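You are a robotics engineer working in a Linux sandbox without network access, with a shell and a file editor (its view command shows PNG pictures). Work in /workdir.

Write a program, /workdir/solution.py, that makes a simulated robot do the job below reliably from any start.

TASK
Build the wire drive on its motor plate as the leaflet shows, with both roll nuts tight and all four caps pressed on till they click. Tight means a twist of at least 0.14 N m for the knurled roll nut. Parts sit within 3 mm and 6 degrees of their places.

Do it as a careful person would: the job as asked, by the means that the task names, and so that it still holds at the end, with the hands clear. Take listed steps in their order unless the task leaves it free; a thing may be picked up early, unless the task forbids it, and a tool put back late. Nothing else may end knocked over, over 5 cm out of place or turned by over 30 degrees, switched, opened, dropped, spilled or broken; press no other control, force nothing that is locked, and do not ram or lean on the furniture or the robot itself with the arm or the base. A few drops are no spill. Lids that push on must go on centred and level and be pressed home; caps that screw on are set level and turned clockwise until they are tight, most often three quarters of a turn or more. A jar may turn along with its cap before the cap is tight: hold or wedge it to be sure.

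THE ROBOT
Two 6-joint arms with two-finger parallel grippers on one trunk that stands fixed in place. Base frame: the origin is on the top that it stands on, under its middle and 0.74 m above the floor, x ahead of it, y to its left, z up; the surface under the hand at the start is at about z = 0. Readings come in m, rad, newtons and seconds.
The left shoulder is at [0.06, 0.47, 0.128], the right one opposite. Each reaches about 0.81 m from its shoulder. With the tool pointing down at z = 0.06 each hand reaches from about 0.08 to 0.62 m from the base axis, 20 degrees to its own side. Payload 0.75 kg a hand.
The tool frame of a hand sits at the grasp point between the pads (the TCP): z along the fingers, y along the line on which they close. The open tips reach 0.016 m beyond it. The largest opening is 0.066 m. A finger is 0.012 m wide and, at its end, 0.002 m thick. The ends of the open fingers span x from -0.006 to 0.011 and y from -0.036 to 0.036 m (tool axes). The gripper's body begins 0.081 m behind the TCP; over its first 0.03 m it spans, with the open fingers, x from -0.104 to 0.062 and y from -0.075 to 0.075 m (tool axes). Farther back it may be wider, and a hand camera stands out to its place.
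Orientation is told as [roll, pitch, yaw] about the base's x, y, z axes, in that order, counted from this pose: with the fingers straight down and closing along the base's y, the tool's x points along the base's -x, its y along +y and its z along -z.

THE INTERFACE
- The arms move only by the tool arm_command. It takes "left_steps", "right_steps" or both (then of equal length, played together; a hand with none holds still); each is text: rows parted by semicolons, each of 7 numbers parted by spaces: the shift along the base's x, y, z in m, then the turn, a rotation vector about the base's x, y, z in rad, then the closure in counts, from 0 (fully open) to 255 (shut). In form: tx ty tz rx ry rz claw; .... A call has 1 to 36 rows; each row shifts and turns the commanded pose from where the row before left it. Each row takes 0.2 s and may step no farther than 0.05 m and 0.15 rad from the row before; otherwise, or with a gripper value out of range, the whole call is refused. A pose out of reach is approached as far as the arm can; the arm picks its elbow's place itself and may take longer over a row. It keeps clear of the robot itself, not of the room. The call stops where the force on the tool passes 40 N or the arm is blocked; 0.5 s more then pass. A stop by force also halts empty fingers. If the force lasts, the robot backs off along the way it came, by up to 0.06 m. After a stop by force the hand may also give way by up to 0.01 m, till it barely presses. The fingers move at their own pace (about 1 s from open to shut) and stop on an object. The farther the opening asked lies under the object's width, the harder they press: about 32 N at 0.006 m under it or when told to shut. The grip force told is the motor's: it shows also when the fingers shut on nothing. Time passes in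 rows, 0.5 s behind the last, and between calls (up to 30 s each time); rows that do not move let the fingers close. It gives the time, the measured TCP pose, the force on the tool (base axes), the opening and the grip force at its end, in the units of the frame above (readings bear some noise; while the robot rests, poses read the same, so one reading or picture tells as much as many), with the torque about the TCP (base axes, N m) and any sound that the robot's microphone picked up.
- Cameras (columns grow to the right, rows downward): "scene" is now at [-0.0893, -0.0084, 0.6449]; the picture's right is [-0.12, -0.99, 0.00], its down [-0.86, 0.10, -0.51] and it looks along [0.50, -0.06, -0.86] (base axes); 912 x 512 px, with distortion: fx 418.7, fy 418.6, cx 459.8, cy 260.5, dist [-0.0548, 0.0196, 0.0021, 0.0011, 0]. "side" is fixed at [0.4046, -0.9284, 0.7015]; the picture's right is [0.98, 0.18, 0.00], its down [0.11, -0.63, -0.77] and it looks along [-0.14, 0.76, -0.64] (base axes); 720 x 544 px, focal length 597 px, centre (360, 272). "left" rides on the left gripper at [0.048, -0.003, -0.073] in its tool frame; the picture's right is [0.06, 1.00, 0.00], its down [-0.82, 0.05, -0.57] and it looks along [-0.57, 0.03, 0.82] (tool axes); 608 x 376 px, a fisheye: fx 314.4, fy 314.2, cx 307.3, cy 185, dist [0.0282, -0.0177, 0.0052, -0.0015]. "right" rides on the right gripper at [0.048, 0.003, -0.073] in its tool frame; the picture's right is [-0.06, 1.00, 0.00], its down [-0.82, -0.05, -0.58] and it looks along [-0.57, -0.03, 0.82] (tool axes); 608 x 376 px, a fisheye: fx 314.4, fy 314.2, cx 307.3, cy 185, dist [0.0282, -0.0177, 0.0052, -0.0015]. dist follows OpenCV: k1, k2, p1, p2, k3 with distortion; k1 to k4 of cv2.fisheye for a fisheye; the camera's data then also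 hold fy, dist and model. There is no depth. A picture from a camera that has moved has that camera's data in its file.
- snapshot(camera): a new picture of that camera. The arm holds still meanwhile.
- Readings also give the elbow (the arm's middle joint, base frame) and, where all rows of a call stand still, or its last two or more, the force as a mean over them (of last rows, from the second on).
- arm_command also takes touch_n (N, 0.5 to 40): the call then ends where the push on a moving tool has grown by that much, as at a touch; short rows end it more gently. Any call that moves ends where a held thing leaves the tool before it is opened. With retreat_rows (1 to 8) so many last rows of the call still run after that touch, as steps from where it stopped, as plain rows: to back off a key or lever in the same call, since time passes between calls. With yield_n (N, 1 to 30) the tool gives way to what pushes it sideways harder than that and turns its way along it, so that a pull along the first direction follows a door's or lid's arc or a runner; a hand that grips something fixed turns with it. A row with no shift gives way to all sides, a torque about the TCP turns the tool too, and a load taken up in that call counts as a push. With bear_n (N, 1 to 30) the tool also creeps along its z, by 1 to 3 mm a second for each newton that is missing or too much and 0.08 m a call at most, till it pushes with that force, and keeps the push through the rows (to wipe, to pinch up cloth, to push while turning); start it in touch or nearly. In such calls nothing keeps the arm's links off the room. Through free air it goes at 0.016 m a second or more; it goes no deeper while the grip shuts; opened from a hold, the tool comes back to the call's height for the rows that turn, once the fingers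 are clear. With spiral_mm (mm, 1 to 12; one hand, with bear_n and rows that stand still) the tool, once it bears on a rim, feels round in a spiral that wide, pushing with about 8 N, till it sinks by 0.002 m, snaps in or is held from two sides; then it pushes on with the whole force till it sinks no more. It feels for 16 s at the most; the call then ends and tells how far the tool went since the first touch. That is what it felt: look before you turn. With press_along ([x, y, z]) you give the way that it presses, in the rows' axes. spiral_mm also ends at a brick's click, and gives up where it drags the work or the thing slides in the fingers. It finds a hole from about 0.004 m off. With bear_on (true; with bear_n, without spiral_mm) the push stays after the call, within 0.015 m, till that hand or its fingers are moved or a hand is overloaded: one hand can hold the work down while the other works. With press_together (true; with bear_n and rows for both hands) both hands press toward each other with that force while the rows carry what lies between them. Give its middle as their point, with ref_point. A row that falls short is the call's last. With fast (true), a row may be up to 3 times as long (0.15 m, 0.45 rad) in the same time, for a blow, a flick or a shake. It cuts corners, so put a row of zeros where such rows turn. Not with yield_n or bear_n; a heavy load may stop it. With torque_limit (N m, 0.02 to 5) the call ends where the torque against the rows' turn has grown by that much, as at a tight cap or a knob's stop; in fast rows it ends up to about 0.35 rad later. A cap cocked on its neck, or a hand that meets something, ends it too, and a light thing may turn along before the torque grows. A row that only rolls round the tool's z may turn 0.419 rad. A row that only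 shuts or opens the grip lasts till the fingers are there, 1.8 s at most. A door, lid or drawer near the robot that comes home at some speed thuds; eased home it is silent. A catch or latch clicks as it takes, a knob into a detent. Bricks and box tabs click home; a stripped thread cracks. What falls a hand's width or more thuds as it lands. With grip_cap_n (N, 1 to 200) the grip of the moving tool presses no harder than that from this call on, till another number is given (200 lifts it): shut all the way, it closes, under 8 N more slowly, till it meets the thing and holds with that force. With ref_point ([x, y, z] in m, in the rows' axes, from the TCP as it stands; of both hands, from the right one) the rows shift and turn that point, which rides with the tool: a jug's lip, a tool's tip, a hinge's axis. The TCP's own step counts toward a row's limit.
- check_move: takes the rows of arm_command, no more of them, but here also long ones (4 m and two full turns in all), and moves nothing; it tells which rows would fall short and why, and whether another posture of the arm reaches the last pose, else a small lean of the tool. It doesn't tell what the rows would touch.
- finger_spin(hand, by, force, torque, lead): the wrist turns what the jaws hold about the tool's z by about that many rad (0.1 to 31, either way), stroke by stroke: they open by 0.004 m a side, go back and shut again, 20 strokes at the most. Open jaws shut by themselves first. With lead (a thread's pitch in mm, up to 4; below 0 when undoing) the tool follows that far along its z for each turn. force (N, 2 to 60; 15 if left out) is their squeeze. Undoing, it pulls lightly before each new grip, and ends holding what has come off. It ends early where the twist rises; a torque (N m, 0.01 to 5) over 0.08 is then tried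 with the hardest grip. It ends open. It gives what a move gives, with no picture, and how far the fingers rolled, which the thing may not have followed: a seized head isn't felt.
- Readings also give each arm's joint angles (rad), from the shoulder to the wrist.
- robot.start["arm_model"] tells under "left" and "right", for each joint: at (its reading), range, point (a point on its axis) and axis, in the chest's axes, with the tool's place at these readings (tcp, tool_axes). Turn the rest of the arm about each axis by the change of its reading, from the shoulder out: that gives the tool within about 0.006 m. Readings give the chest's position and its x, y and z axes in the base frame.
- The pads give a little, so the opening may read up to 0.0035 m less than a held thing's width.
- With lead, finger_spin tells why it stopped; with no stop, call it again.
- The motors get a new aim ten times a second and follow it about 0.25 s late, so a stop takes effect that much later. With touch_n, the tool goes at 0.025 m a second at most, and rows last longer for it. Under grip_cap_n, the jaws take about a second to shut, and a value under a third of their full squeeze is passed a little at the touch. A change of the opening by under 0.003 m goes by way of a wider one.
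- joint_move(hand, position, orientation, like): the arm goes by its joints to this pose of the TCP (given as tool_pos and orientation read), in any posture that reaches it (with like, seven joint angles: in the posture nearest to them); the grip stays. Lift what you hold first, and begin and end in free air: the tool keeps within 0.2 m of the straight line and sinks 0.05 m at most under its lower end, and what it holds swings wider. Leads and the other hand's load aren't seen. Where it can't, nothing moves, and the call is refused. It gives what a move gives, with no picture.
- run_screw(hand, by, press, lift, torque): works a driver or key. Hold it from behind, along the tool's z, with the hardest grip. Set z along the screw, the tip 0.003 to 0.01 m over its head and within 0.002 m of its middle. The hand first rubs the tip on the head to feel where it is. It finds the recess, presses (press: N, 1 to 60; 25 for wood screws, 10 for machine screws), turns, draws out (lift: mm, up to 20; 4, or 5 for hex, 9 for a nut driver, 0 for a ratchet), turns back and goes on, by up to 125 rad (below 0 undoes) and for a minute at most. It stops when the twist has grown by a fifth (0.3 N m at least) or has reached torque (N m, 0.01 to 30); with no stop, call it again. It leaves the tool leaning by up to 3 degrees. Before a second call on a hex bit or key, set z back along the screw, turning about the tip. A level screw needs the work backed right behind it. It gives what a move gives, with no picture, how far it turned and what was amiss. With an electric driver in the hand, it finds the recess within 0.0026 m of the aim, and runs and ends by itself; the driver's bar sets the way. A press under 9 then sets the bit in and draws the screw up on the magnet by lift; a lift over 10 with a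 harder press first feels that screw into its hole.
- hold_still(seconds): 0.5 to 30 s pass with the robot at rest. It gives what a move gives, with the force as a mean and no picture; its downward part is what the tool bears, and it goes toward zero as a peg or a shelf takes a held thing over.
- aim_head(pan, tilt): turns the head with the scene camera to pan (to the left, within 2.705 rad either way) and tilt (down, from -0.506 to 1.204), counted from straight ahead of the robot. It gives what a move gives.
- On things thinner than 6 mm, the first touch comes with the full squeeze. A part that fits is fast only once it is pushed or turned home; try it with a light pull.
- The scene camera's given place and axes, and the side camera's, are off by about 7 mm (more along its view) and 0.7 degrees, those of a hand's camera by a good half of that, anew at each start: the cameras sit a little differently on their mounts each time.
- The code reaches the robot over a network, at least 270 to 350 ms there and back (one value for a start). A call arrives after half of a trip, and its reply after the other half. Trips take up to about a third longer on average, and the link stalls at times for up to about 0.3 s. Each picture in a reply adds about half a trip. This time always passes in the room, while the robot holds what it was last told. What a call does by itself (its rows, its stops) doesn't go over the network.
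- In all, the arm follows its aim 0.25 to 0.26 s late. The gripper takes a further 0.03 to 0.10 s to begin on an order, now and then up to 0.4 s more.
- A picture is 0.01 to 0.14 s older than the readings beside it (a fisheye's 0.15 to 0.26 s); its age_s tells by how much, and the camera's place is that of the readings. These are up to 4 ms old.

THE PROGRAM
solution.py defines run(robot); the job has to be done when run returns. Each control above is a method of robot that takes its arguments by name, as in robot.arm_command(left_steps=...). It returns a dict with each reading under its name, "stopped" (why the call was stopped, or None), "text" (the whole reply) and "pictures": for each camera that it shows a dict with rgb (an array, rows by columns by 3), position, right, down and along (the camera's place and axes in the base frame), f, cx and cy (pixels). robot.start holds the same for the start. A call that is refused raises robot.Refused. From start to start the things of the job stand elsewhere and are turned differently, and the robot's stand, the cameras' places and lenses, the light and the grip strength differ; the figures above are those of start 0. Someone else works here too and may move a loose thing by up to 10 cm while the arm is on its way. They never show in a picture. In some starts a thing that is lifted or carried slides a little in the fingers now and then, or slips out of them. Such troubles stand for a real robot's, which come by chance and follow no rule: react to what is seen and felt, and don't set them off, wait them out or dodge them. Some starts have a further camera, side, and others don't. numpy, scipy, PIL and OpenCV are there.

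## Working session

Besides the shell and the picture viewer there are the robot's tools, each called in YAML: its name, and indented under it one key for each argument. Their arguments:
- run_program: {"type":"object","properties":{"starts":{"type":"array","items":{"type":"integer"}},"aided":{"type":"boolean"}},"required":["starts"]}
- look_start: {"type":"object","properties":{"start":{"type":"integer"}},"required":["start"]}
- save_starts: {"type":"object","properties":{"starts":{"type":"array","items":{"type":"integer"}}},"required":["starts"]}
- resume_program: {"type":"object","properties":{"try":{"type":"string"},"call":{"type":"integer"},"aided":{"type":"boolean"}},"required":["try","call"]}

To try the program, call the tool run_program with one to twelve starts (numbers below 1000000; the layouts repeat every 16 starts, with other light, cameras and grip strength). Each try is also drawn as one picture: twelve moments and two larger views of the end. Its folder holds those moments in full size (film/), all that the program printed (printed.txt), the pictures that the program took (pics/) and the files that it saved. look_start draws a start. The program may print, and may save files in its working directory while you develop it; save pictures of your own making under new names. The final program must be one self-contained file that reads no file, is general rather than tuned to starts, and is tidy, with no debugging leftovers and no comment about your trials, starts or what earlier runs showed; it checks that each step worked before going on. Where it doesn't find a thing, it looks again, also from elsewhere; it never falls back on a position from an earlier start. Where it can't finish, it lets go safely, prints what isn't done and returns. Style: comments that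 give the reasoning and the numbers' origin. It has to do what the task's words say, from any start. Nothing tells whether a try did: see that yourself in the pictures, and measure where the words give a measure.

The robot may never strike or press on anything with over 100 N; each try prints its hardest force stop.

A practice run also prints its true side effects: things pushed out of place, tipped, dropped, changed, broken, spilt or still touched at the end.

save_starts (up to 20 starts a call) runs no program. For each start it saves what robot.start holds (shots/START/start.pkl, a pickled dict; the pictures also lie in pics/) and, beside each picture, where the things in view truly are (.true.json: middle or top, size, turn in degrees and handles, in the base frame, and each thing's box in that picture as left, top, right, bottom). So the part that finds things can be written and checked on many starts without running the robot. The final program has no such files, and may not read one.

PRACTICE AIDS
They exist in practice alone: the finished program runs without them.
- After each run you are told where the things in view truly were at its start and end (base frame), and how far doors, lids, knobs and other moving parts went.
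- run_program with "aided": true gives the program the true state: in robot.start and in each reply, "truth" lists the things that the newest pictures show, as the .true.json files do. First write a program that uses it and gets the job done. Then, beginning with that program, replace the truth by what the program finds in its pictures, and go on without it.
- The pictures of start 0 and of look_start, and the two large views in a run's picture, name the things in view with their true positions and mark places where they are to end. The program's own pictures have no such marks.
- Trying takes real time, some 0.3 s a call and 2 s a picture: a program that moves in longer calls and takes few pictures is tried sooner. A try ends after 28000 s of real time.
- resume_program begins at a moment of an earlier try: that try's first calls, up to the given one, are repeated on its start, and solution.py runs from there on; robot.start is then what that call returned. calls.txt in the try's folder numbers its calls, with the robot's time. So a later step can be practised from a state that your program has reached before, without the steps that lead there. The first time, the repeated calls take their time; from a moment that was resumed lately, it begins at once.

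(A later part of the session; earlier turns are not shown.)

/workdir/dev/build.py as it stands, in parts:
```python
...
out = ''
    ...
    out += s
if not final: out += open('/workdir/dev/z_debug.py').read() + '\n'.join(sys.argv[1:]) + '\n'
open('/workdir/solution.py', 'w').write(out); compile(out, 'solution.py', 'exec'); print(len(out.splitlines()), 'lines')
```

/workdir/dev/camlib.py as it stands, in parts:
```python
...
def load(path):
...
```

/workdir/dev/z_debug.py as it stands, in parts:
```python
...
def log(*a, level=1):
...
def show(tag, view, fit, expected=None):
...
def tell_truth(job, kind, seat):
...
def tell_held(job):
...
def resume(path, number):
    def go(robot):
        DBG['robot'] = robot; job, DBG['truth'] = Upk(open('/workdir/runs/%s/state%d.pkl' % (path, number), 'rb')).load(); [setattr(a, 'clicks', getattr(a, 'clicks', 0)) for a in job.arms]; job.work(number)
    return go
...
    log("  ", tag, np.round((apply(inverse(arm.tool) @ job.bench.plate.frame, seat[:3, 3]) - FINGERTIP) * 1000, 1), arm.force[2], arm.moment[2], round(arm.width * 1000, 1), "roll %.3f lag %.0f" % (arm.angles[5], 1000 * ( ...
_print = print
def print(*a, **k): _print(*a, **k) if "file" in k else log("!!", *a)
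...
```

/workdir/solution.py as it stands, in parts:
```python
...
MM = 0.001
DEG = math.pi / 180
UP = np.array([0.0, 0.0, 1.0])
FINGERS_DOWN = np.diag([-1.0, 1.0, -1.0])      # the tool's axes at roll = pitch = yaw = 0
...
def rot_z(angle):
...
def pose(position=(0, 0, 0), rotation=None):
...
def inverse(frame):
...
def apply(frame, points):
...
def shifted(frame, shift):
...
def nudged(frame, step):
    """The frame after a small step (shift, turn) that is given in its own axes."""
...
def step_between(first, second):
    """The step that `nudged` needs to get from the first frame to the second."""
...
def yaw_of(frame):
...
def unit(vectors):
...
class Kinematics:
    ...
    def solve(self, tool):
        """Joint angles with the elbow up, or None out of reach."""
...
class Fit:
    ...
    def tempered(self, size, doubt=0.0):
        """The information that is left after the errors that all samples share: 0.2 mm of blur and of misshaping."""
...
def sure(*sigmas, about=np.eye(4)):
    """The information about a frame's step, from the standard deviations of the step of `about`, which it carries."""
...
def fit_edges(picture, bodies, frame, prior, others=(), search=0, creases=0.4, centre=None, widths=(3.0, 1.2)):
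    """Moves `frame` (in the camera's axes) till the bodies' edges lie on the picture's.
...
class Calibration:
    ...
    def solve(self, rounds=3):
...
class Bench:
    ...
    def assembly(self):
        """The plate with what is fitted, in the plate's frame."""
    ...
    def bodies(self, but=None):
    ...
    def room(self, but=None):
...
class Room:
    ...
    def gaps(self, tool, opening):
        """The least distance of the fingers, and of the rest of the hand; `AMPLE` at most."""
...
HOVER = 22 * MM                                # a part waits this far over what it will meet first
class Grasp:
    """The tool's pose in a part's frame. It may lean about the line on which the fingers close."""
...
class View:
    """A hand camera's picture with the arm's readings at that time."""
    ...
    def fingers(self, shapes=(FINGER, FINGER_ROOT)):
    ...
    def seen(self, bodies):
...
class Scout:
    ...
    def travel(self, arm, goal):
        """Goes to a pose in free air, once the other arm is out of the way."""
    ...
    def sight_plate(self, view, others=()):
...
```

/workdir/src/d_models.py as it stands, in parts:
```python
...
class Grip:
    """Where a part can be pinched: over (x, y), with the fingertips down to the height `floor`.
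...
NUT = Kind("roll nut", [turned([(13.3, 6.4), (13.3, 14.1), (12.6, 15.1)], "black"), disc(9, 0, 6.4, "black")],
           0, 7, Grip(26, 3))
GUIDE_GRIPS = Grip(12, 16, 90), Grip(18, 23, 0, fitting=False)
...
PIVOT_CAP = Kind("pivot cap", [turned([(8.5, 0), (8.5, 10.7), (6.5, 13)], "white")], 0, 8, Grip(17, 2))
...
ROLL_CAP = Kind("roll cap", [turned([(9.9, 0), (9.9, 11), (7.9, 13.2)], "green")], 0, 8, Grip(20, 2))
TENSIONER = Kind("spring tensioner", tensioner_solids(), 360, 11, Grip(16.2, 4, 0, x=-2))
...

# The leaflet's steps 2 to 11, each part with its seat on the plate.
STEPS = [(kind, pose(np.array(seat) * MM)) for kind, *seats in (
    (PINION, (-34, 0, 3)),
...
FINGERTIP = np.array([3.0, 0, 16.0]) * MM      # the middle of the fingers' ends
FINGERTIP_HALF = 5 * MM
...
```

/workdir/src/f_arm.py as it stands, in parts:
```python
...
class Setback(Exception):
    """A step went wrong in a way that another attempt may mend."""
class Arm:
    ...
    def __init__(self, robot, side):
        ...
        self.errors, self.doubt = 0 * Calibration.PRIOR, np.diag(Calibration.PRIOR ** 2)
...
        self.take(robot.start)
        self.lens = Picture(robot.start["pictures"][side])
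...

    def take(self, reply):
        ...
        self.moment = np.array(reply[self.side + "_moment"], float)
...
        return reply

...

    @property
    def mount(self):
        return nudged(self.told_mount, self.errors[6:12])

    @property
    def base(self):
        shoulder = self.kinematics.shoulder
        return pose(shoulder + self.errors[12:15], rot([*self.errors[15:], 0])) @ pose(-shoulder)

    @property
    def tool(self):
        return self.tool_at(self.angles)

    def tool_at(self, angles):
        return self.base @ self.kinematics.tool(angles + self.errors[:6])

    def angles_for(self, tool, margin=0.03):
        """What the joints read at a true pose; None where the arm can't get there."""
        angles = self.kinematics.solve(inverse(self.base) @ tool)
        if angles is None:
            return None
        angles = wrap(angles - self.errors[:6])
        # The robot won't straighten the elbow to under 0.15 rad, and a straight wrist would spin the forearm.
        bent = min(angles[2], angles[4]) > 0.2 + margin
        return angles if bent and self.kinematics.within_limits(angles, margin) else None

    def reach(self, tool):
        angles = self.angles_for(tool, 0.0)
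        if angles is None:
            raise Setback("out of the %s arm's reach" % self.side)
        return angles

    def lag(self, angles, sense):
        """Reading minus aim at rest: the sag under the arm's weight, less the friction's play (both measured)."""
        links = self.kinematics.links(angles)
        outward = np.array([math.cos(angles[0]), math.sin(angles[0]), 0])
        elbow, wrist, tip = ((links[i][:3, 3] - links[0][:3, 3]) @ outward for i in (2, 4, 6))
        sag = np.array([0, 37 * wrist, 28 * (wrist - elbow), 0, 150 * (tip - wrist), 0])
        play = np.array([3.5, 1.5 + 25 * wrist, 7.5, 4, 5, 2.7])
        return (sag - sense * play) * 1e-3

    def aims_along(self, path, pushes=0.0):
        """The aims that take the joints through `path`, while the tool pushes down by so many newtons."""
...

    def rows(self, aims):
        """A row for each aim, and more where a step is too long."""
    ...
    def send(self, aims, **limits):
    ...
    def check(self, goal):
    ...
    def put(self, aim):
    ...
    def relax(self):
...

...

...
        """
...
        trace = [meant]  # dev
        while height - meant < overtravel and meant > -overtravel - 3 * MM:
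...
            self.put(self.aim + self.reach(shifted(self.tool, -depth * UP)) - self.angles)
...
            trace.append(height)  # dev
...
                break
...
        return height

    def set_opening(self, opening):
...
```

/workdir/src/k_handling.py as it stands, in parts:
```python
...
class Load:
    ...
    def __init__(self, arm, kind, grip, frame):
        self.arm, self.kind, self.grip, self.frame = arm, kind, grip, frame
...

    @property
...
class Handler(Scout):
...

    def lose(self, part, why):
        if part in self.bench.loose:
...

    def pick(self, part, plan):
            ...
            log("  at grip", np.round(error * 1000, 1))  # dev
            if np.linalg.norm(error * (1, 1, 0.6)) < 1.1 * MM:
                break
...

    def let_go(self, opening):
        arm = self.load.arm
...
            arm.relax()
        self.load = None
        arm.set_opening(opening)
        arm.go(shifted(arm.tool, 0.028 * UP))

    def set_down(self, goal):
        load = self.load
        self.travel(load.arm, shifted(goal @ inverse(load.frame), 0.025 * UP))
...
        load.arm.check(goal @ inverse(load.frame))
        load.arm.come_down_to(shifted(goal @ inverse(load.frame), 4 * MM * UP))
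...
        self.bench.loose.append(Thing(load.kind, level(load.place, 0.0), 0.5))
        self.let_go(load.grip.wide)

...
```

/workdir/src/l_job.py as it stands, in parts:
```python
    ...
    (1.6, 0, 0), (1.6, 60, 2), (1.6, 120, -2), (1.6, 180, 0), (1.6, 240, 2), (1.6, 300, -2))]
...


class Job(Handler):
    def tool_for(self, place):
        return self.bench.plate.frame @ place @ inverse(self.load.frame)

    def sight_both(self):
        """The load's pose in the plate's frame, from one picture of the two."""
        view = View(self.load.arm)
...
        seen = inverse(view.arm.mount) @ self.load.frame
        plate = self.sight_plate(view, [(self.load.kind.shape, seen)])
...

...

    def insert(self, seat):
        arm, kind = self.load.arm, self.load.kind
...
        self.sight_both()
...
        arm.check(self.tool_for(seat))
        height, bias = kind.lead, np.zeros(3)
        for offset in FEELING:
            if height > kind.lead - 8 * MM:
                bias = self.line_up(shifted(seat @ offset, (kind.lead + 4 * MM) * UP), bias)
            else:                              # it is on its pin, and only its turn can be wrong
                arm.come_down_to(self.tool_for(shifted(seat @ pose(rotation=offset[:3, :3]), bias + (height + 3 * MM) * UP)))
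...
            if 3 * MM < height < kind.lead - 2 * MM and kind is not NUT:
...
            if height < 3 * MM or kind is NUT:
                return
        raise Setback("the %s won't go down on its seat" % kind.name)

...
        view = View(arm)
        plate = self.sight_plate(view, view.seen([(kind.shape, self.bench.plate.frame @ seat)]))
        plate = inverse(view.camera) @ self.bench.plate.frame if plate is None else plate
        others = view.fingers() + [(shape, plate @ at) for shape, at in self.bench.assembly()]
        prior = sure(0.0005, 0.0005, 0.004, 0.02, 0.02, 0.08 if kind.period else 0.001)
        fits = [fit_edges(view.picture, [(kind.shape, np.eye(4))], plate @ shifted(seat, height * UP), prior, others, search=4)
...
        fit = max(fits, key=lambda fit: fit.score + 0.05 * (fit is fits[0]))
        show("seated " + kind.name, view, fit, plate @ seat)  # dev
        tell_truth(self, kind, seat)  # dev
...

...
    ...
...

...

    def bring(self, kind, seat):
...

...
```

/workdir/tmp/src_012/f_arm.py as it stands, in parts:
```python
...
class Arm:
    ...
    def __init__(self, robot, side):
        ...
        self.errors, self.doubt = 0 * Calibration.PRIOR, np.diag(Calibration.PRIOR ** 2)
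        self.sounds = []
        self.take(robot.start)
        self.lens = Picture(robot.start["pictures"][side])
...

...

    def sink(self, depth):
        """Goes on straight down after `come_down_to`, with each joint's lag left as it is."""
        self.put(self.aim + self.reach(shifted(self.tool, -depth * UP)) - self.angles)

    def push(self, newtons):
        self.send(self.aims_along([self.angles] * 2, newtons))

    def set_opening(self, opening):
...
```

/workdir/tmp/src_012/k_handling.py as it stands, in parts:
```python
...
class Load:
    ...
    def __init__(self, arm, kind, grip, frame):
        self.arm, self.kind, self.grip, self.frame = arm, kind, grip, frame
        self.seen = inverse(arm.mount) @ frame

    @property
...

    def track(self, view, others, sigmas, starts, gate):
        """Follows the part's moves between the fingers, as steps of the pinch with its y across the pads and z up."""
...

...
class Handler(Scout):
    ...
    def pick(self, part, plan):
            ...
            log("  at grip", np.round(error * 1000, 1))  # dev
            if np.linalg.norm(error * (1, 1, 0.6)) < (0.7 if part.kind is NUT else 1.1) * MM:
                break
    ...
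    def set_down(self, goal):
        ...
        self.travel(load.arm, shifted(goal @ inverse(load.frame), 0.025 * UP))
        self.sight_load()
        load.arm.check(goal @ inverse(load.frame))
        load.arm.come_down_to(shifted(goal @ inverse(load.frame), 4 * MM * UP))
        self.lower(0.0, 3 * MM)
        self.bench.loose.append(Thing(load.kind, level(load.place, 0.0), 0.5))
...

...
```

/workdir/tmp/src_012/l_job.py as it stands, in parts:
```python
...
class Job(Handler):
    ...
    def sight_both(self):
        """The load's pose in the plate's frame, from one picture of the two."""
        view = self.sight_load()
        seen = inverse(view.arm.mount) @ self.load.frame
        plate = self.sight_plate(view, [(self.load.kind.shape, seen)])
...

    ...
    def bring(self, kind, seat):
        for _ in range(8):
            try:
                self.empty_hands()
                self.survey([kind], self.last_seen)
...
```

```bash
cd /workdir; cp -r src tmp/src_012; python3 - <<'E'
p='src/f_arm.py'; s=open(p).read()
s=s.replace('''    def sink(self, depth):
        """Goes on straight down after `come_down_to`, with each joint's lag left as it is."""
        self.put(self.aim + self.reach(shifted(self.tool, -depth * UP)) - self.angles)

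    def push(self, newtons):
        self.send(self.aims_along([self.angles] * 2, newtons))
''','''    def lower(self, goal, overtravel):
        """Goes on down after `come_down_to` till the tool trails its aim by `overtravel`, which presses 0.85 N a mm.

        Each joint's lag is left as it is. Gives the height over the pose `goal` at which the tool has stopped.
        """
        meant = height = (self.tool - goal)[2, 3]
        trace = [meant]  # dev
        while height - meant < overtravel and meant > -overtravel - 3 * MM:
            depth = min(4 * MM, overtravel + 1.5 * MM - (height - meant))
            clicks = self.clicks
            self.put(self.aim + self.reach(shifted(self.tool, -depth * UP)) - self.angles)
            meant, height = meant - depth, (self.tool - goal)[2, 3]
            trace.append(height)  # dev
            if self.clicks > clicks:
                break
        log("  lower", np.round(np.array(trace) * 1000, 1), self.force)  # dev
        return height
''')
s=s.replace('''        self.sounds = []
''','''        self.clicks = 0                        # caps heard to snap on, less those heard to pop off
''')
s=s.replace('''        self.sounds += re.findall(r"\\w+", " ".join(re.findall(r"heard: (.*)", reply.get("text", ""))))
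''','''        heard = " ".join(re.findall(r"heard: (.*)", reply.get("text", "")))
        self.clicks += heard.count("snap") - heard.count("pop")
''')
open(p,'w').write(s)

p='src/k_handling.py'; s=open(p).read()
a=s.index('    def track('); b=s.index('    def lose(')
s=s[:a]+'''    @property
    def pinch(self):
        """Where the pads hold the part, in its frame: y runs across the pads and z up."""
        up = unit(self.arm.tool[2, :3] * (1, 0, 1))
        return inverse(self.frame) @ pose(FINGERTIP - 4 * MM * UP, np.array([np.cross([0, 1, 0], up), [0, 1, 0], up]).T)

    def fit(self, view, others, sigmas, starts):
        """The best fit from the last pose and from several steps of the pinch."""
        pinch = self.pinch
        prior = sure(*np.maximum(sigmas, [0.0015, 0.0005, 0.002, 0, 0, 0]), about=pinch)
        fits = [fit_edges(view.picture, [(self.kind.shape, np.eye(4))], nudged(self.seen @ pinch, start) @ inverse(pinch),
                          prior, view.fingers() + others, search=6, centre=self.seen, widths=(4, 2.5, 1.2))
                for start in np.array([(0, 0, 0, 0, 0, 0)] + starts, float)]
        return max(fits, key=lambda fit: fit.score + 0.04 * (fit is fits[0]))

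    def adopt(self, fit, sigmas):
        information, gap = fit.tempered(self.kind.size), step_between(self.seen, fit.frame)
        old = self.frame @ self.pinch; pinch = self.pinch  # dev
        self.frame = nudged(self.frame, np.linalg.solve(information + sure(*sigmas, about=self.pinch), information @ gap))
        log("    moved in hand", round(gap @ information @ gap), np.round(step_between(old, self.frame @ pinch) * [1e3, 1e3, 1e3, 57, 57, 57], 1))  # dev
        self.seen = fit.frame

    def settle(self, view, others):
        """Closing fingers shove and turn a part a little, but it still rests where it lay."""
        sigmas = 0.001, 0.0005, 0.0002, 0.005, 0.008, 0.15 if self.kind.period else 0.003
        turns = [0.08, -0.08, 0.16, -0.16] if self.kind.period > 3 else []
        fit = self.fit(view, others, sigmas, [(0, 0, 0, 0, 0, turn) for turn in turns])
        show("held " + self.kind.name, view, fit)  # dev
        self.score = fit.score
        if fit.score > 0.33:
            self.adopt(fit, sigmas)

    def watch(self, view, others):
        """Follows a part that slides down the pads or tips between them. False where it can't be made out."""
        sigmas = 0.0005, 0.0003, 0.004, 0.01, 0.15, 0.05 if self.kind.period else 0.001
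        still = fit_edges(view.picture, [(self.kind.shape, np.eye(4))], self.seen, sure(*[0.1 * MM] * 3, *[0.003] * 3),
                          view.fingers() + others, widths=(1.2,))
        tilts = np.arange(-3, 4) * 0.15 if still.score < 0.6 * self.score else (-0.15, 0, 0.15)
        fit = self.fit(view, others, sigmas, [(0, 0, -0.008, 0, 0, 0)] + [
            (0, 0, slide, 0, tilt, 0) for slide in (0, -0.004) for tilt in tilts if slide or tilt])
        show("held " + self.kind.name + " %.2f" % still.score, view, fit)  # dev
        # Edges behind the part can lift a wrong pose's score by 0.1, and six errors of noise sum to under 12 in squares.
        gap = step_between(self.seen, fit.frame)
        in_sight = fit.score > 0.55 * self.score
        if in_sight and fit.score > still.score + 0.12 and gap @ fit.tempered(self.kind.size) @ gap > 12:
            self.adopt(fit, sigmas)
        return in_sight


class Handler(Scout):
    def sight_load(self, view):
        in_sight = self.load.watch(view, view.seen(self.bench.bodies()))
        tell_held(self)  # dev
        return in_sight

'''+s[b:]
s=s.replace('''        self.seen = inverse(arm.mount) @ frame
''','''        self.seen, self.score = inverse(arm.mount) @ frame, 0.0
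''')
a=s.index('    def lower('); b=s.index('    def let_go(')
s=s[:a]+s[b:]
s=s.replace('''        arm = self.load.arm
        arm.relax()
        arm.set_opening(opening)
        self.load = None
''','''        arm = self.load.arm
        if self.load.kind not in CAPS:         # easing off may pull with a few newtons, enough to pop a cap
            arm.relax()
        self.load = None
        arm.set_opening(opening)
''')
s=s.replace('''        self.sight_load()
        load.arm.check''','''        self.sight_load(View(load.arm))
        load.arm.check''').replace("self.lower(0.0, 3 * MM)","load.arm.lower(goal @ inverse(load.frame), 3 * MM)")
s=s.replace("< (0.7 if part.kind is NUT else 1.1) * MM:","< 1.1 * MM:")
open(p,'w').write(s)

p='src/d_models.py'; s=open(p).read()
s=s.replace("\n# The leaflet's steps","CAPS = PIVOT_CAP, ROLL_CAP\n\n# The leaflet's steps")
open(p,'w').write(s)

p='src/l_job.py'; s=open(p).read()
s=s.replace('''        view = self.sight_load()
''','''        view = View(self.load.arm)
        if not self.sight_load(view):
            raise Setback("the %s has slipped in the fingers" % self.load.kind.name)
''')
a=s.index('    def insert('); b=s.index('    def bring(')
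s=s[:a]+'''    def insert(self, seat):
        arm, kind = self.load.arm, self.load.kind
        planned = self.tool_for(seat)
        self.travel(arm, shifted(planned, (kind.lead + HOVER) * UP))
        self.sight_both()
        tipped = np.linalg.norm((self.tool_for(seat) - planned)[:3, 2])
        if tipped > (2.5 if kind is NUT else 10) * DEG or min(self.bench.room().gaps(self.tool_for(seat), self.load.grip.loose)) < 0:
            raise Setback("the %s has tipped in the fingers" % kind.name)
        arm.check(self.tool_for(seat))
        height, bias = kind.lead, np.zeros(3)
        for offset in FEELING:
            if height > kind.lead - 8 * MM:
                bias = self.line_up(shifted(seat @ offset, (kind.lead + 4 * MM) * UP), bias)
            else:                              # it is on its pin, and only its turn can be wrong
                arm.come_down_to(self.tool_for(shifted(seat @ pose(rotation=offset[:3, :3]), bias + (height + 3 * MM) * UP)))
            height = arm.lower(self.tool_for(seat), 3.5 * MM)
            if 3 * MM < height < kind.lead - 2 * MM and kind is not NUT:
                height = arm.lower(self.tool_for(seat), 3 * MM)
            if height < 3 * MM or kind is NUT:
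                return
        raise Setback("the %s won't go down on its seat" % kind.name)

    def sight_seat(self, arm, kind, seat):
        """How far over its seat a part sits; None where it is not on it at all."""
        view = View(arm)
        plate = self.sight_plate(view, view.seen([(kind.shape, self.bench.plate.frame @ seat)]))
        plate = inverse(view.camera) @ self.bench.plate.frame if plate is None else plate
        others = view.fingers() + [(shape, plate @ at) for shape, at in self.bench.assembly()]
        prior = sure(0.0005, 0.0005, 0.004, 0.02, 0.02, 0.08 if kind.period else 0.001)
        fits = [fit_edges(view.picture, [(kind.shape, np.eye(4))], plate @ shifted(seat, height * UP), prior, others, search=4)
                for height in np.arange(0, kind.lead + 3 * MM, 3 * MM)]
        fit = max(fits, key=lambda fit: fit.score + 0.05 * (fit is fits[0]))
        show("seated " + kind.name, view, fit, plate @ seat)  # dev
        tell_truth(self, kind, seat)  # dev
        return step_between(plate @ seat, fit.frame)[2] if fit.score > 0.38 else None

    def round_nut(self, arm, seat, roll):
        """Joint angles that take the hand round a nut's axis till the wrist reads `roll`, in one call's rows."""
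        axis = pose((self.bench.plate.frame @ seat)[:3, 3])
        turns = np.linspace(0, arm.angles[5] - roll, 2 + int(abs(arm.angles[5] - roll) / 0.147))
        return [arm.reach(axis @ pose(rotation=rot_z(turn)) @ inverse(axis) @ arm.tool) for turn in turns]

    def stroke(self, arm, seat, push=0.0):
        """Turns the nut clockwise as far as the wrist goes. False where the twist rose before that."""
        try:
            arm.send(arm.aims_along(self.round_nut(arm, seat, STROKE), push), torque_limit=0.16)
        except Setback:
            return False
        finally:  # dev
            nut_report(self, arm, seat, "stroke")  # dev
        return True

    def regrip(self, arm, seat, roll):
        """Opens, turns the wrist to `roll` and grips the nut anew by sight. Gives its height over its seat."""
        grip = NUT.grips[0]
        arm.relax()
        arm.set_opening(grip.wide)
        arm.follow(self.round_nut(arm, seat, roll))
        height = self.sight_seat(arm, NUT, seat)
        if height is None:
            raise Setback("the roll nut is not on its stud")
        place = pose((self.bench.plate.frame @ seat)[:3, 3] + max(height, 0) * UP)
        arm.come_down_to(place @ Grasp(grip, yaw_of(arm.tool[:3, :3] @ FINGERS_DOWN), 0.0).frame)
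        nut_report(self, arm, seat, "back")  # dev
        arm.set_opening(0.0)
        nut_report(self, arm, seat, "shut")  # dev
        return height

    def tighten(self, arm, seat):
        """Winds the wrist's servo up against the nut. True once the nut bears that twist."""
        for _ in range(14):
            arm.put(np.r_[arm.aim[:5], arm.angles[5] + 0.05])
            nut_report(self, arm, seat, "wind")  # dev
            if min((arm.aim - arm.angles)[5] * arm.STIFFNESS[5], arm.moment[2]) > TIGHT:
                return True
        return False

    def screw_on(self, seat):
        arm = self.load.arm
        free = self.stroke(arm, seat, 2.0)
        low = arm.tool
        arm.send(arm.aims_along([arm.reach(shifted(low, 6 * MM * UP))]))       # a pull of 5 N at the most
        nut_report(self, arm, seat, "pull")  # dev
        if (arm.tool - low)[2, 3] > 3 * MM:
            raise Setback("the roll nut hasn't caught its thread")
        self.load = None
        for _ in range(14):                    # the thread has 5.5 turns, which is 7 strokes
            height = self.regrip(arm, seat, -STROKE)
            if not free and height < 1.5 * MM and self.tighten(arm, seat):
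                break
            free = self.stroke(arm, seat)
        else:
            print("the nut is not tight")
        arm.relax()
        arm.set_opening(NUT.grips[0].wide)
        arm.go(shifted(arm.tool, 0.028 * UP))

    def press_on(self, arm, kind, seat):
        """Presses a cap that stands on its pin with the shut fingertips, with up to 10 N."""
        arm.set_opening(0.0)
        lowest = FINGERTIP - np.clip(8 * arm.tool[2, 0], -1, 1) * np.array([FINGERTIP_HALF, 0, 0])
        top = apply(self.bench.plate.frame @ seat, kind.shape.corners[:, 2].max() * UP)
        touching = shifted(arm.tool, top - apply(arm.tool, lowest))
        arm.come_down_to(shifted(touching, 6 * MM * UP))
        arm.lower(touching, 11 * MM)
        arm.go(shifted(touching, 0.018 * UP))

    def fit(self, seat):
        arm, kind, grip = self.load.arm, self.load.kind, self.load.grip
        if kind is NUT:                        # begin with the wrist turned far back, for a long first stroke
            seat = seat @ pose(rotation=rot_z(arm.reach(self.tool_for(seat))[5] + STROKE))
        clicks = arm.clicks
        self.insert(seat)
        if kind is NUT:
            self.screw_on(seat)
        else:
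            self.let_go(grip.loose)
        for _ in range(3):
            if kind in CAPS and arm.clicks <= clicks:
                self.press_on(arm, kind, seat)
        if kind in CAPS and arm.clicks <= clicks:
            print("no click")
        arm.set_opening(arm.OPEN)
        height = self.sight_seat(arm, kind, seat)
        if height is None or height > 2.5 * MM:
            print("not seated", kind.name, height)
        self.bench.fitted.append((kind, seat))

'''+s[b:]
s=s.replace('''

class Job(''','''STROKE = 2.5                                   # rad to either side; the wrist's limit is 3.0
TIGHT = 0.36                                   # N m at the wrist's motor: the task's 0.14, up to 0.12 of friction, and reserve


class Job(''',1)
s=s.replace("for _ in range(8):\n            try:\n                self.empty_hands()","for _ in range(14):\n            try:\n                self.empty_hands()")
open(p,'w').write(s)

p='dev/z_debug.py'; s=open(p).read()
a=s.index('def nut_experiment'); b=s.index('_print = print')
s=s[:a]+'''def nut_report(job, arm, seat, tag):
    log("  ", tag, np.round((apply(inverse(arm.tool) @ job.bench.plate.frame, seat[:3, 3]) - FINGERTIP) * 1000, 1), arm.force[2], arm.moment[2], round(arm.width * 1000, 1), "roll %.3f lag %.0f" % (arm.angles[5], 1000 * (arm.aim[5] - arm.angles[5]) if arm.aim is not None else 0))
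'''+s[b:]
s=s.replace("job.work(number)","[setattr(a, 'clicks', getattr(a, 'clicks', 0)) for a in job.arms]; job.work(number)")
open(p,'w').write(s)
E
python3 dev/build.py "ONLY=[5,6]" "_run=resume('012_start0',5)"; python3 dev/lint.py; tail -5 solution.py; sed -n 320,322p runs/012_start0/calls.txt
```

```text
2107 lines
unused ['persistent_id', 'persistent_load']
self.? []
long [1153, 1313, 1322, 1361, 1391, 1394, 1439, 1599, 1825, 1862, 1885]
    except Exception: traceback.print_exc(); log(traceback.format_exc())
    log("end", clock()); _print(clock())
    pickle.dump(dict(servo=DBG['servo'], shots=DBG['shots'], tape=DBG['tape']), open('dbg.pkl', 'wb'))
ONLY=[5,6]
_run=resume('012_start0',5)
320 543.3 s arm_command
321 543.7 s snapshot
322 549.5 s arm_command
```

resume_program:
  try: "012_start0"
  call: 321
  aided: true

```text
start 0: the program ran to its end; ended at 1136 s after 279 calls; force stops 1, the hardest at 42 N; side effects: none; picture: runs/013_start0/film.png
truly, at the start (base frame, m): motor pinion middle [0.103, 0.097, 0.012], turned -104.0 degrees; inlet guide middle [0.116, 0.222, 0.015], turned -121.0 degrees; middle guide middle [0.196, -0.221, 0.015], turned -36.0 degrees; outlet guide middle [0.118, -0.34, 0.015], turned 168.0 degrees; drive gear middle [0.555, 0.208, 0.011], turned 159.0 degrees; grooved feed roll middle [0.474, 0.191, 0.006], turned 82.0 degrees; pressure arm middle [0.413, -0.024, 0.015], turned 78.0 degrees; smooth pressure roll middle [0.422, 0.395, 0.006], turned -24.0 degrees; spring tensioner middle [0.365, 0.125, 0.011], turned -171.0 degrees; drive gear middle [0.327, -0.486, 0.011], turned 146.0 degrees; grooved feed roll middle [0.229, -0.53, 0.006], turned 15.0 degrees; pressure arm middle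 [0.387, -0.286, 0.015], turned 37.0 degrees; smooth pressure roll middle [0.427, -0.104, 0.006], turned -177.0 degrees; spring tensioner middle [0.238, -0.334, 0.011], turned -103.0 degrees; knurled roll nut middle [0.404, 0.313, 0.008], turned 161.0 degrees; pivot cap middle [0.274, 0.233, 0.007], turned 142.0 degrees
truly, at the end (base frame, m): motor pinion middle [0.241, -0.1, 0.084], turned -91.0 degrees; inlet guide middle [0.116, 0.222, 0.015], turned -121.0 degrees; middle guide middle [0.196, -0.221, 0.015], turned -36.0 degrees; outlet guide middle [0.118, -0.34, 0.015], turned 168.0 degrees; drive gear middle [0.255, -0.06, 0.083], turned -140.0 degrees; grooved feed roll middle [0.255, -0.061, 0.088], turned 21.0 degrees; pressure arm middle [0.413, -0.024, 0.015], turned 78.0 degrees; smooth pressure roll middle [0.422, 0.395, 0.006], turned -24.0 degrees; spring tensioner middle [0.365, 0.125, 0.011], turned -171.0 degrees; drive gear middle [0.255, -0.14, 0.083], turned -135.0 degrees; grooved feed roll middle [0.256, -0.14, 0.088], turned 90.0 degrees; pressure arm middle [0.387, -0.286, 0.015], turned 37.0 degrees; smooth pressure roll middle [0.427, -0.104, 0.006], turned -177.0 degrees; spring tensioner middle [0.238, -0.334, 0.011], turned -103.0 degrees; knurled roll nut middle [0.255, -0.06, 0.102], turned -174.0 degrees; pivot cap middle [0.274, 0.233, 0.007], turned 142.0 degrees
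t=1135 real=799 cpu=29
```

```bash
cd /workdir; grep -v -E 'see plate|at grip|over |TRUE.*xx| back ' runs/013_start0/full.txt | cut -c1-170 | sed 's/; the commanded pose is now the measured one//'
```

```text
[0] checkpoint 5
[0] ## roll nut [ 0.174 -0.164] right cost 3.9 lean 0 final t=544 real=359 cpu=2
[5]     see roll nut 0.81 77 [-0.3 -0.   0.5  0.2 -0.1  0. ]
[6]       ~ check_move every row is in reach
[11]     see roll nut 0.79 77 [-0.3  0.1  0.  -0.3 -0.2 -0. ]
[14]   gripped 25.3 off [ 0.1 -0.1 -0.3  0.8 -1.6 -0. ] [1.8 2.  6. ]
[15]     see held roll nut 0.66 73 
[15]     moved in hand 1 [ 0.3  0.   0.  -0.  -0.  -0. ]
[20]     see held roll nut 0.20 0.64 72 
[20]     moved in hand 31 [-0.  -0.  -2.6  0.   1.3 -0. ]
[21]       ~ check_move every row is in reach
[24]     see held roll nut 0.65 0.63 73 
[27]     see held roll nut 0.65 0.61 73 
[30]     see held roll nut 0.64 0.62 72 
[33]     see held roll nut 0.65 0.62 73 
[36]   lower [11.4  7.9  6.6  6. ] [ 2.1  3.4 16.1]
[38]    stroke [-0.1  0.7 10.8] 1.0 0.05 25.1 roll 2.513 lag 6
[39]    pull [-0.3  0.6 11.4] -23.0 0.04 25.1 roll 2.514 lag -1
[44]     see seated roll nut 0.76 72 [-0.1 -0.1  4.4 -0.2  4.   0. ]
[47]    shut [-0.2  0.2  7.5] 4.7 0.02 25.7 roll -2.504 lag 0
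[49]    stroke [-0.3  0.   6.9] 0.5 -0.03 25.7 roll 2.476 lag 12
[54]     see seated roll nut 0.76 74 [-0.1 -0.1  3.9  0.1  3.   0. ]
[57]    shut [0.2 0.5 7.3] 5.6 0.04 25.3 roll -2.486 lag 3
[59]    stroke [-0.5  0.5  6.4] -1.1 0.08 25.3 roll 2.488 lag 8
[64]     see seated roll nut 0.79 74 [-0.2 -0.1  3.   0.7  2.4  0. ]
[67]    shut [0.6 0.1 5.9] 5.3 0.06 25.8 roll -2.477 lag -2
[68]       ~ arm_command stopped in row 12 (right hand): the torque grew by the amount asked
[68]    stroke [ 0.  -0.4  4.8] 4.0 0.01 25.8 roll -1.050 lag 0
[73]     see seated roll nut 0.79 74 [-0.2 -0.4  3.1  4.2  3.7 -0. ]
[76]    shut [0.6 0.1 6.2] 6.6 0.05 25.6 roll -2.505 lag -4
[78]    stroke [0.2 0.5 5.5] -1.5 -0.03 25.6 roll 2.481 lag 12
[83]     see seated roll nut 0.78 74 [-0.2 -0.3  2.4  4.3  2.7  0. ]
[86]    shut [ 0.1 -0.   5. ] 8.3 0.03 25.5 roll -2.493 lag -3
[87]    stroke [ 0.1 -0.1  3.9] -3.0 0.06 25.5 roll 2.479 lag 12
[92]     see seated roll nut 0.75 73 [-0.1 -0.3  1.7  3.9  6.  -0. ]
[95]    shut [0.4 0.3 4.8] 7.5 0.03 25.4 roll -2.486 lag -1
[97]    stroke [-0.5 -0.1  3.9] -3.6 0.07 25.4 roll 2.483 lag 7
[102]     see seated roll nut 0.75 74 [-0.3 -0.3  1.   4.2  1.4 -0. ]
[105]    shut [0.1 0.9 4.2] 4.7 0.04 25.5 roll -2.479 lag -3
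[106]       ~ arm_command stopped in row 22 (right hand): the force on the tool passed its limit at 42 N (the readings are from after the stop); the commanded pose is now
[106]    stroke [20.9 -2.3  4. ] -5.6 -0.03 0.1 roll 0.074 lag 0
[111]     see seated roll nut 0.72 77 [ 0.1 -0.1  0.8  2.4  7.7 -0. ]
[114]    shut [0.1 0.3 3.7] 2.6 -0.02 25.5 roll -2.504 lag 3
[115]    wind [ 0.1 -0.3  3.1] 6.7 0.13 25.4 roll -2.479 lag 25
[116]    wind [ 0.1 -0.3  3.1] 3.2 0.26 25.4 roll -2.463 lag 34
[117]    wind [0.4 0.1 3.1] 5.1 0.21 25.4 roll -2.441 lag 28
[118]    wind [0.4 0.  3.1] 3.2 0.38 25.3 roll -2.430 lag 39
[124]     see seated roll nut 0.80 77 [-0.2 -0.1  0.4 -1.1  5.  -0. ]
[124] checkpoint 6
[124] ## roll nut [0.406 0.313] left cost 6.5 lean 0 [0.125 0.045] t=812 real=564 cpu=15
[129]     see roll nut 0.83 79 [ 0.   0.2  0.7  0.2 -0.   0.1]
[130]       ~ check_move every row is in reach
[135]     see roll nut 0.77 75 [-0.9 -0.3  0.5 -0.6  0.1  0.6]
[138]   gripped 25.6 off [ 0.1  0.3 -0.2 -2.7  1.5  0.3] [ 1.2 -1.   7. ]
[139]     see held roll nut 0.60 73 
[139]     moved in hand 1 [-0.2  0.1  0.   0.  -0.  -0. ]
[144]     see held roll nut 0.24 0.65 70 
[144]     moved in hand 18 [-0.  -0.  -2.  -0.   1.4  0. ]
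[145]       ~ check_move every row is in reach
[150]   lower [ 4.9  0.6 -0.7 -1.2] [ 0.  -0.7 14.4]
[154] ## roll nut [0.125 0.044] right cost 2.0 lean 0 final t=860 real=598 cpu=19
[159]     see roll nut 0.85 78 [ 0.1 -0.   0.3  0.1 -0.4 -0. ]
[160]       ~ check_move every row is in reach
[165]     see roll nut 0.82 76 [ 0.6  0.2  0.2  0.4  0.  -0.1]
[168]   gripped 25.2 off [-0.1 -0.4  0.9 -0.1  1.9 -1.8] [0.4 2.2 5.5]
[169]     see held roll nut 0.64 72 
[169]     moved in hand 4 [-0.5  0.1 -0.  -0.  -0.   0. ]
[174]     see held roll nut 0.21 0.72 69 
[174]     moved in hand 28 [-0.1 -0.  -2.4 -0.   1.3  0. ]
[175]       ~ check_move every row is in reach
[178]     see held roll nut 0.70 0.70 72 
[181]     see held roll nut 0.69 0.67 73 
[184]     see held roll nut 0.70 0.73 72 
[187]   lower [12.1  8.2  5.7  6.2] [ 1.8  4.4 16. ]
[189]    stroke [-0.3  0.9  9.5] 5.7 0.07 25.2 roll 2.506 lag 8
[190]    pull [-0.8  0.6 10.1] -25.3 0.03 25.2 roll 2.506 lag 0
[195]     see seated roll nut 0.79 73 [ 0.4 -0.1  4.1 -0.4 -1.  -0. ]
[195]    TRUE [0.255, -0.06, 0.107] [0.099, 0.114] yaw -64.0 tilt 0 off [-2. -1.  5.]
[198]    shut [-0.3  0.3  7.4] 6.7 0.03 25.9 roll -2.502 lag 0
[200]    stroke [-0.3  0.   6.3] 0.4 0.03 25.9 roll 2.488 lag 4
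[205]     see seated roll nut 0.78 73 [ 0.3  0.1  3.2 -1.6  2.6  0. ]
[205]    TRUE [0.255, -0.06, 0.106] [0.098, 0.113] yaw 9.0 tilt 0 off [-2. -1.  4.]
[208]    shut [-0.6 -0.   6.2] 7.0 0.01 25.2 roll -2.484 lag -3
[210]    stroke [-0.4 -0.2  5.2] -0.3 0.07 25.2 roll 2.492 lag 3
[215]     see seated roll nut 0.79 73 [ 0.4 -0.   2.5 -0.5  0.  -0. ]
[215]    TRUE [0.255, -0.06, 0.105] [0.098, 0.113] yaw 85.0 tilt 0 off [-2. -1.  4.]
[218]    shut [0.6 0.5 4.4] 3.6 0.02 25.8 roll -2.484 lag -5
[219]       ~ arm_command stopped in row 31 (right hand): the torque grew by the amount asked
[219]    stroke [ 0.5 -0.1  4.1] -1.1 -0.1 25.8 roll 1.532 lag 0
[224]     see seated roll nut 0.80 72 [ 0.4 -0.1  2.  -2.6  3.3  0. ]
[224]    TRUE [0.255, -0.06, 0.105] [0.097, 0.112] yaw -145.0 tilt 0 off [-2. -1.  3.]
[227]    shut [0.4 0.3 4.4] 5.2 0.01 25.6 roll -2.488 lag -2
[228]    stroke [ 0.3 -0.3  4.1] -3.3 0.07 25.4 roll 2.485 lag 8
[233]     see seated roll nut 0.80 73 [ 0.4 -0.1  1.2 -2.8  3.3  0. ]
[233]    TRUE [0.255, -0.06, 0.104] [0.096, 0.111] yaw -68.0 tilt 0 off [-2. -1.  2.]
[236]    shut [0.4 0.  4.1] 7.2 0.0 26.0 roll -2.484 lag -7
[238]    stroke [ 0.4 -0.2  3.5] -3.4 0.01 26.0 roll 2.481 lag 12
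[243]     see seated roll nut 0.81 73 [ 0.4 -0.1  0.4 -0.8  3.8  0. ]
[243]    TRUE [0.255, -0.06, 0.103] [0.095, 0.11] yaw 6.0 tilt 0 off [-2. -1.  1.]
[246]    shut [1.  0.4 3. ] 2.6 -0.02 25.4 roll -2.490 lag -2
[248]    stroke [-10.3  -0.3   3. ] -9.6 0.58 24.5 roll 2.424 lag 67
[253]     see seated roll nut 0.85 72 [ 0.4 -0.2 -0.  -0.5  3.4  0. ]
[253]    TRUE [0.255, -0.06, 0.102] [0.095, 0.11] yaw -174.0 tilt 0 off [-2. -1.  1.]
[256]    shut [0.3 0.4 3.2] 7.0 -0.02 25.6 roll -2.509 lag -2
[257]       ~ arm_command stopped in row 18 (right hand): the held thing left the tool
[257]    stroke [21.9 -1.3  4.4] -1.6 0.02 0.0 roll -0.544 lag 0
[262]     see seated roll nut 0.72 77 [ 0.5  0.1  1.  -5.1  2.4  0. ]
[262]    TRUE [0.255, -0.06, 0.102] [0.095, 0.11] yaw -168.0 tilt 0 off [-2. -1.  1.]
[265]    shut [ 0.1 -0.1  4.3] 6.7 -0.01 25.3 roll -2.514 lag -2
[266]    wind [0.  0.4 4.3] 8.0 0.21 25.3 roll -2.491 lag 27
[267]    wind [-0.1  0.5  4.2] 10.0 0.36 25.3 roll -2.476 lag 35
[268]    wind [0.4 0.  3.6] 5.4 0.31 25.3 roll -2.456 lag 30
[269]    wind [ 0.4 -0.   3.6] 5.0 0.27 25.3 roll -2.441 lag 35
[270]    wind [ 0.4 -0.1  3.6] 5.0 0.32 25.3 roll -2.423 lag 32
[271]    wind [ 0.4 -0.1  3.6] 5.2 0.3 25.3 roll -2.404 lag 31
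[272]    wind [ 0.4 -0.2  3.6] 3.8 0.32 25.3 roll -2.387 lag 33
[273]    wind [ 0.4 -0.2  3.6] 5.3 0.42 25.3 roll -2.381 lag 44
[279]     see seated roll nut 0.76 77 [ 0.3 -0.  -0.1 -0.8 -0.8 -0. ]
[279]    TRUE [0.255, -0.06, 0.102] [0.095, 0.11] yaw -174.0 tilt 0 off [-2. -1.  1.]
[279] checkpoint 7
[279] checkpoint 8
[279] checkpoint 9
[279] checkpoint 10
[279] checkpoint 11
[279] checkpoint 12
[279] checkpoint 13
[279] checkpoint 14
[279] checkpoint 15
[279] checkpoint 16
[279] checkpoint 17
[279] checkpoint 18
[279] checkpoint 19
[279] end t=1135 real=799 cpu=29
```

```bash
cd /workdir
python3 - <<'E'
p='src/d_models.py'; s=open(p).read()
s=s.replace('Grip(26, 3)','Grip(26, 4.5)'); open(p,'w').write(s)
p='src/l_job.py'; s=open(p).read()
a=s.index('    def round_nut('); b=s.index('    def press_on(')
s=s[:a]+'''    def stroke(self, arm, seat, free, push=0.0):
        """Turns the nut clockwise about its own axis as far as the wrist goes. False where it resists before that.

        On a nut that has stopped, the pads roll off sideways by 13 mm a radian. So after the first `free` radians,
        the twist and the nut's place between the pads are checked every 0.3 rad.
        """
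        axis = pose((self.bench.plate.frame @ seat)[:3, 3])
        turns = np.arange(0, STROKE - arm.angles[5], 0.147)
        aims = arm.aims_along([arm.reach(axis @ pose(rotation=rot_z(-turn)) @ inverse(axis) @ arm.tool) for turn in turns], push)
        for piece in np.split(np.array(aims), range(max(2, np.sum(turns < free)), len(aims), 2)):
            arm.send(piece)
            off_middle = abs((inverse(arm.tool) @ axis)[0, 3] - FINGERTIP[0])
            DBG.setdefault('tw', []).append((round(arm.twist, 2), round(off_middle * 1000, 1)))  # dev
            if arm.twist > 0.18 or off_middle > 2.5 * MM:
                nut_report(self, arm, seat, "resists")  # dev
                return False
        nut_report(self, arm, seat, "stroke")  # dev
        return True

    def regrip(self, arm, seat):
        """From above the nut, turns the wrist far back and grips anew by sight. Gives the nut's height over its seat."""
        place = pose((self.bench.plate.frame @ seat)[:3, 3])
        tool = place @ Grasp(NUT.grips[0], yaw_of(arm.tool[:3, :3] @ FINGERS_DOWN) + arm.angles[5] + STROKE, 0.0).frame
        arm.follow(between(arm.angles, arm.reach(shifted(tool, 0.028 * UP))))
        height = self.sight_seat(arm, NUT, seat)
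        if height is None:
            raise Setback("the roll nut is not on its stud")
        arm.come_down_to(shifted(tool, max(height, 0) * UP))
        arm.set_opening(0.0)
        nut_report(self, arm, seat, "shut")  # dev
        return height

    @staticmethod
    def tighten(arm):
        """Winds the wrist's servo up against the nut, to about where the pads slip. True if the nut bore enough."""
        twists = [0.0]
        while len(twists) < 12 and twists[-1] < 0.4:
            arm.put(np.r_[arm.aim[:5], arm.angles[5] + 0.05])
            twists.append(arm.twist)
        log("  wind", np.round(twists, 2))  # dev
        return max(twists) > TIGHT

    def screw_on(self, seat):
        arm, wide = self.load.arm, self.load.grip.wide
        free = self.stroke(arm, seat, 0.0, push=2.0)
        low = arm.tool
        arm.send(arm.aims_along([arm.reach(shifted(low, 5 * MM * UP))]))       # a pull of 4 N at the most
        nut_report(self, arm, seat, "pull")  # dev
        if (arm.tool - low)[2, 3] > 2.5 * MM:
            raise Setback("the roll nut hasn't caught its thread")
        self.let_go(arm, wide)
        for _ in range(14):                    # the thread has 5.2 turns, which is 7 strokes
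            try:
                height = self.regrip(arm, seat)
                if not free and height < 1.8 * MM and self.tighten(arm):
                    return
                free = self.stroke(arm, seat, (height - 1.8 * MM) / PITCH * 2 * math.pi)
            except Setback as setback:
                print("Setback:", setback)
            finally:
                self.let_go(arm, wide)
        print("the nut is not tight")

'''+s[b:]
s=s.replace("self.let_go(grip.loose)","self.let_go(arm, grip.loose, ease=kind not in CAPS)     # easing off may pull enough to pop a cap")
s=s.replace('''TIGHT = 0.36                                   # N m at the wrist's motor: the task's 0.14, up to 0.12 of friction, and reserve''','''PITCH = 1 * MM                                 # of the nuts' thread
TIGHT = 0.28                                   # N m at the wrist's motor: the task's 0.14 and up to as much of friction''')
open(p,'w').write(s)
p='src/k_handling.py'; s=open(p).read()
a=s.index('    def let_go('); b=s.index('    def set_down(')
s=s[:a]+'''    def let_go(self, arm, opening, ease=True):
        if ease:
            arm.relax()
        self.load = None
        arm.set_opening(opening)
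        arm.go(shifted(arm.tool, 0.028 * UP))

'''+s[b:]
s=s.replace("self.let_go(load.grip.wide)","self.let_go(load.arm, load.grip.wide)")
open(p,'w').write(s)
p='src/f_arm.py'; s=open(p).read()
s=s.replace('''    def tool_at(self''','''    @property
    def twist(self):
        """The wrist's clockwise torque: the mean of what its servo's lag and its motor's reading tell."""
        return (self.STIFFNESS[5] * (self.aim - self.angles)[5] + self.moment[2]) / 2

    def tool_at(self''')
open(p,'w').write(s)
p='dev/z_debug.py'; s=open(p).read()
s=s.replace('''if arm.aim is not None else 0))\n''','''if arm.aim is not None else 0), (lambda t: t and (len(t), np.max(t[:-1] or t, axis=0), np.array(t[-1])))(DBG.pop('tw', '')))\n''')
open(p,'w').write(s)
E
python3 dev/build.py "ONLY=[5]" "_run=resume('012_start0',5)"; python3 dev/lint.py
```

```text
2114 lines
unused ['persistent_id', 'persistent_load']
self.? []
long [1158, 1318, 1327, 1366, 1396, 1399, 1444, 1604, 1867, 1890, 1905]
```

resume_program:
  try: "012_start0"
  call: 321
  aided: true

```text
start 0: the program ran to its end; ended at 837 s after 174 calls; force stops 0; side effects: none; picture: runs/014_start0/film.png
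truly, at the start (base frame, m): motor pinion middle [0.103, 0.097, 0.012], turned -104.0 degrees; inlet guide middle [0.116, 0.222, 0.015], turned -121.0 degrees; middle guide middle [0.196, -0.221, 0.015], turned -36.0 degrees; outlet guide middle [0.118, -0.34, 0.015], turned 168.0 degrees; drive gear middle [0.555, 0.208, 0.011], turned 159.0 degrees; grooved feed roll middle [0.474, 0.191, 0.006], turned 82.0 degrees; pressure arm middle [0.413, -0.024, 0.015], turned 78.0 degrees; smooth pressure roll middle [0.422, 0.395, 0.006], turned -24.0 degrees; spring tensioner middle [0.365, 0.125, 0.011], turned -171.0 degrees; drive gear middle [0.327, -0.486, 0.011], turned 146.0 degrees; grooved feed roll middle [0.229, -0.53, 0.006], turned 15.0 degrees; pressure arm middle [0.387, -0.286, 0.015], turned 37.0 degrees; smooth pressure roll middle [0.427, -0.104, 0.006], turned -177.0 degrees; spring tensioner middle [0.238, -0.334, 0.011], turned -103.0 degrees; knurled roll nut middle [0.404, 0.313, 0.008], turned 161.0 degrees; pivot cap middle [0.274, 0.233, 0.007], turned 142.0 degrees
truly, at the end (base frame, m): motor pinion middle [0.241, -0.1, 0.084], turned -91.0 degrees; inlet guide middle [0.116, 0.222, 0.015], turned -121.0 degrees; middle guide middle [0.196, -0.221, 0.015], turned -36.0 degrees; outlet guide middle [0.118, -0.34, 0.015], turned 168.0 degrees; drive gear middle [0.255, -0.06, 0.083], turned -140.0 degrees; grooved feed roll middle [0.255, -0.061, 0.088], turned 21.0 degrees; pressure arm middle [0.413, -0.024, 0.015], turned 78.0 degrees; smooth pressure roll middle [0.422, 0.395, 0.006], turned -24.0 degrees; spring tensioner middle [0.365, 0.125, 0.011], turned -171.0 degrees; drive gear middle [0.255, -0.14, 0.083], turned -135.0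 degrees; grooved feed roll middle [0.256, -0.14, 0.088], turned 90.0 degrees; pressure arm middle [0.387, -0.286, 0.015], turned 37.0 degrees; smooth pressure roll middle [0.427, -0.104, 0.006], turned -177.0 degrees; spring tensioner middle [0.238, -0.334, 0.011], turned -103.0 degrees; knurled roll nut middle [0.404, 0.313, 0.008], turned 161.0 degrees; pivot cap middle [0.274, 0.233, 0.007], turned 142.0 degrees
t=836 real=241 cpu=12
```

```bash
cd /workdir; grep -v -E 'see plate|at grip|over |checkp| back ' runs/014_start0/full.txt | cut -c1-170 | sed 's/; the commanded pose is now the measured one//'
```

```text
[0] ## roll nut [ 0.174 -0.164] right cost 3.0 lean 0 final t=544 real=1 cpu=2
[5]     see roll nut 0.85 78 [-0.2 -0.   0.2  0.2  0.1 -0. ]
[6]       ~ check_move every row is in reach
[11]     see roll nut 0.77 77 [-0.4  0.8  0.5 -0.2 -0.2  0.2]
[14]   gripped 25.4 off [ 0.6 -0.7 -0.1  0.4 -1.1 -5.3] [0.2 2.9 7.6]
[15]     see held roll nut 0.63 74 
[15]     moved in hand 0 [-0.1  0.  -0.   0.   0.   0. ]
[20]     see held roll nut 0.63 0.64 73 
[21]       ~ check_move every row is in reach
[24]     see held roll nut 0.68 0.67 72 
[27]     see held roll nut 0.66 0.67 71 
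[30]     see held roll nut 0.68 0.70 72 
[33]     see held roll nut 0.68 0.71 72 
[36]   lower [11.4  7.3  5.7  5.8] [ 1.   1.9 17.1]
[54]    stroke [-1.1  0.9  9.1] 8.4 0.05 25.4 roll 2.488 lag 6 (18, array([0.12, 1.5 ]), array([0.05, 1.1 ]))
[55]    pull [-1.   0.9  9.4] -26.3 0.03 25.4 roll 2.490 lag -2 
[62]     see seated roll nut 0.75 77 [-0.  -0.1  4.5 -0.3  3.5 -0. ]
[65]    shut [ 0.9 -0.3  8.2] 1.8 0.04 25.8 roll -2.488 lag -1 
[66]    stroke [0.1 0.4 7.4] -3.1 0.0 25.8 roll 2.345 lag 7 (1, array([0.04, 0.1 ]), array([0.04, 0.1 ]))
[73]     see seated roll nut 0.76 77 [-0.  -0.   3.6  1.   3.  -0. ]
[76]    shut [-0.1  0.4  8.9] 6.6 -0.02 25.7 roll -2.490 lag -0 
[78]    stroke [-0.5  0.6  7.4] -4.2 0.05 25.7 roll 2.341 lag 6 (1, array([0.06, 0.5 ]), array([0.06, 0.5 ]))
[85]     see seated roll nut 0.80 77 [-0.1 -0.   2.9 -1.5  1.6  0. ]
[88]    shut [0.8 0.4 7.6] 4.5 0.03 25.3 roll -2.488 lag 2 
[89]    stroke [0.2 0.3 6.8] -0.7 0.02 25.3 roll 2.348 lag 4 (1, array([0.03, 0.2 ]), array([0.03, 0.2 ]))
[96]     see seated roll nut 0.81 77 [ 0.  -0.1  2.6  1.7  6.7  0. ]
[99]    shut [0.1 0.  7.7] 7.4 0.0 25.5 roll -2.491 lag 0 
[101]    stroke [0.3 0.5 6.3] -2.7 0.05 25.5 roll 2.340 lag 8 (1, array([0.06, 0.3 ]), array([0.06, 0.3 ]))
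[108]     see seated roll nut 0.78 77 [-0.2 -0.   1.5 -1.4  1.3  0. ]
[111]    shut [0.9 0.3 5.4] 6.5 -0.01 25.7 roll -2.483 lag -3 
[128]    stroke [0.4 0.3 4.6] -1.2 -0.01 25.7 roll 2.340 lag 13 (17, array([0.11, 1.  ]), array([0.06, 0.4 ]))
[135]     see seated roll nut 0.77 77 [-0.2  0.   0.9  1.5  2.   0. ]
[138]    shut [0.5 0.3 4.2] 2.2 0.01 25.8 roll -2.493 lag 3 
[147]    resists [ 0.1 -0.3  3.9] -2.7 0.14 25.8 roll -0.015 lag 24 (9, array([0.12, 0.7 ]), array([0.19, 0.1 ]))
[154]     see seated roll nut 0.79 77 [-0.2 -0.   0.4 -0.7  1.8  0. ]
[157]    shut [0.6 0.3 4.9] 7.5 0.01 25.6 roll -2.491 lag -6 
[168]   wind [0.   0.19 0.22 0.25 0.23 0.28 0.24 0.3  0.3  0.31 0.33 0.29]
[174]     see seated roll nut 0.76 77 [-0.1  0.   0.3 -0.2  4.6 -0. ]
[174] end t=836 real=241 cpu=12
```

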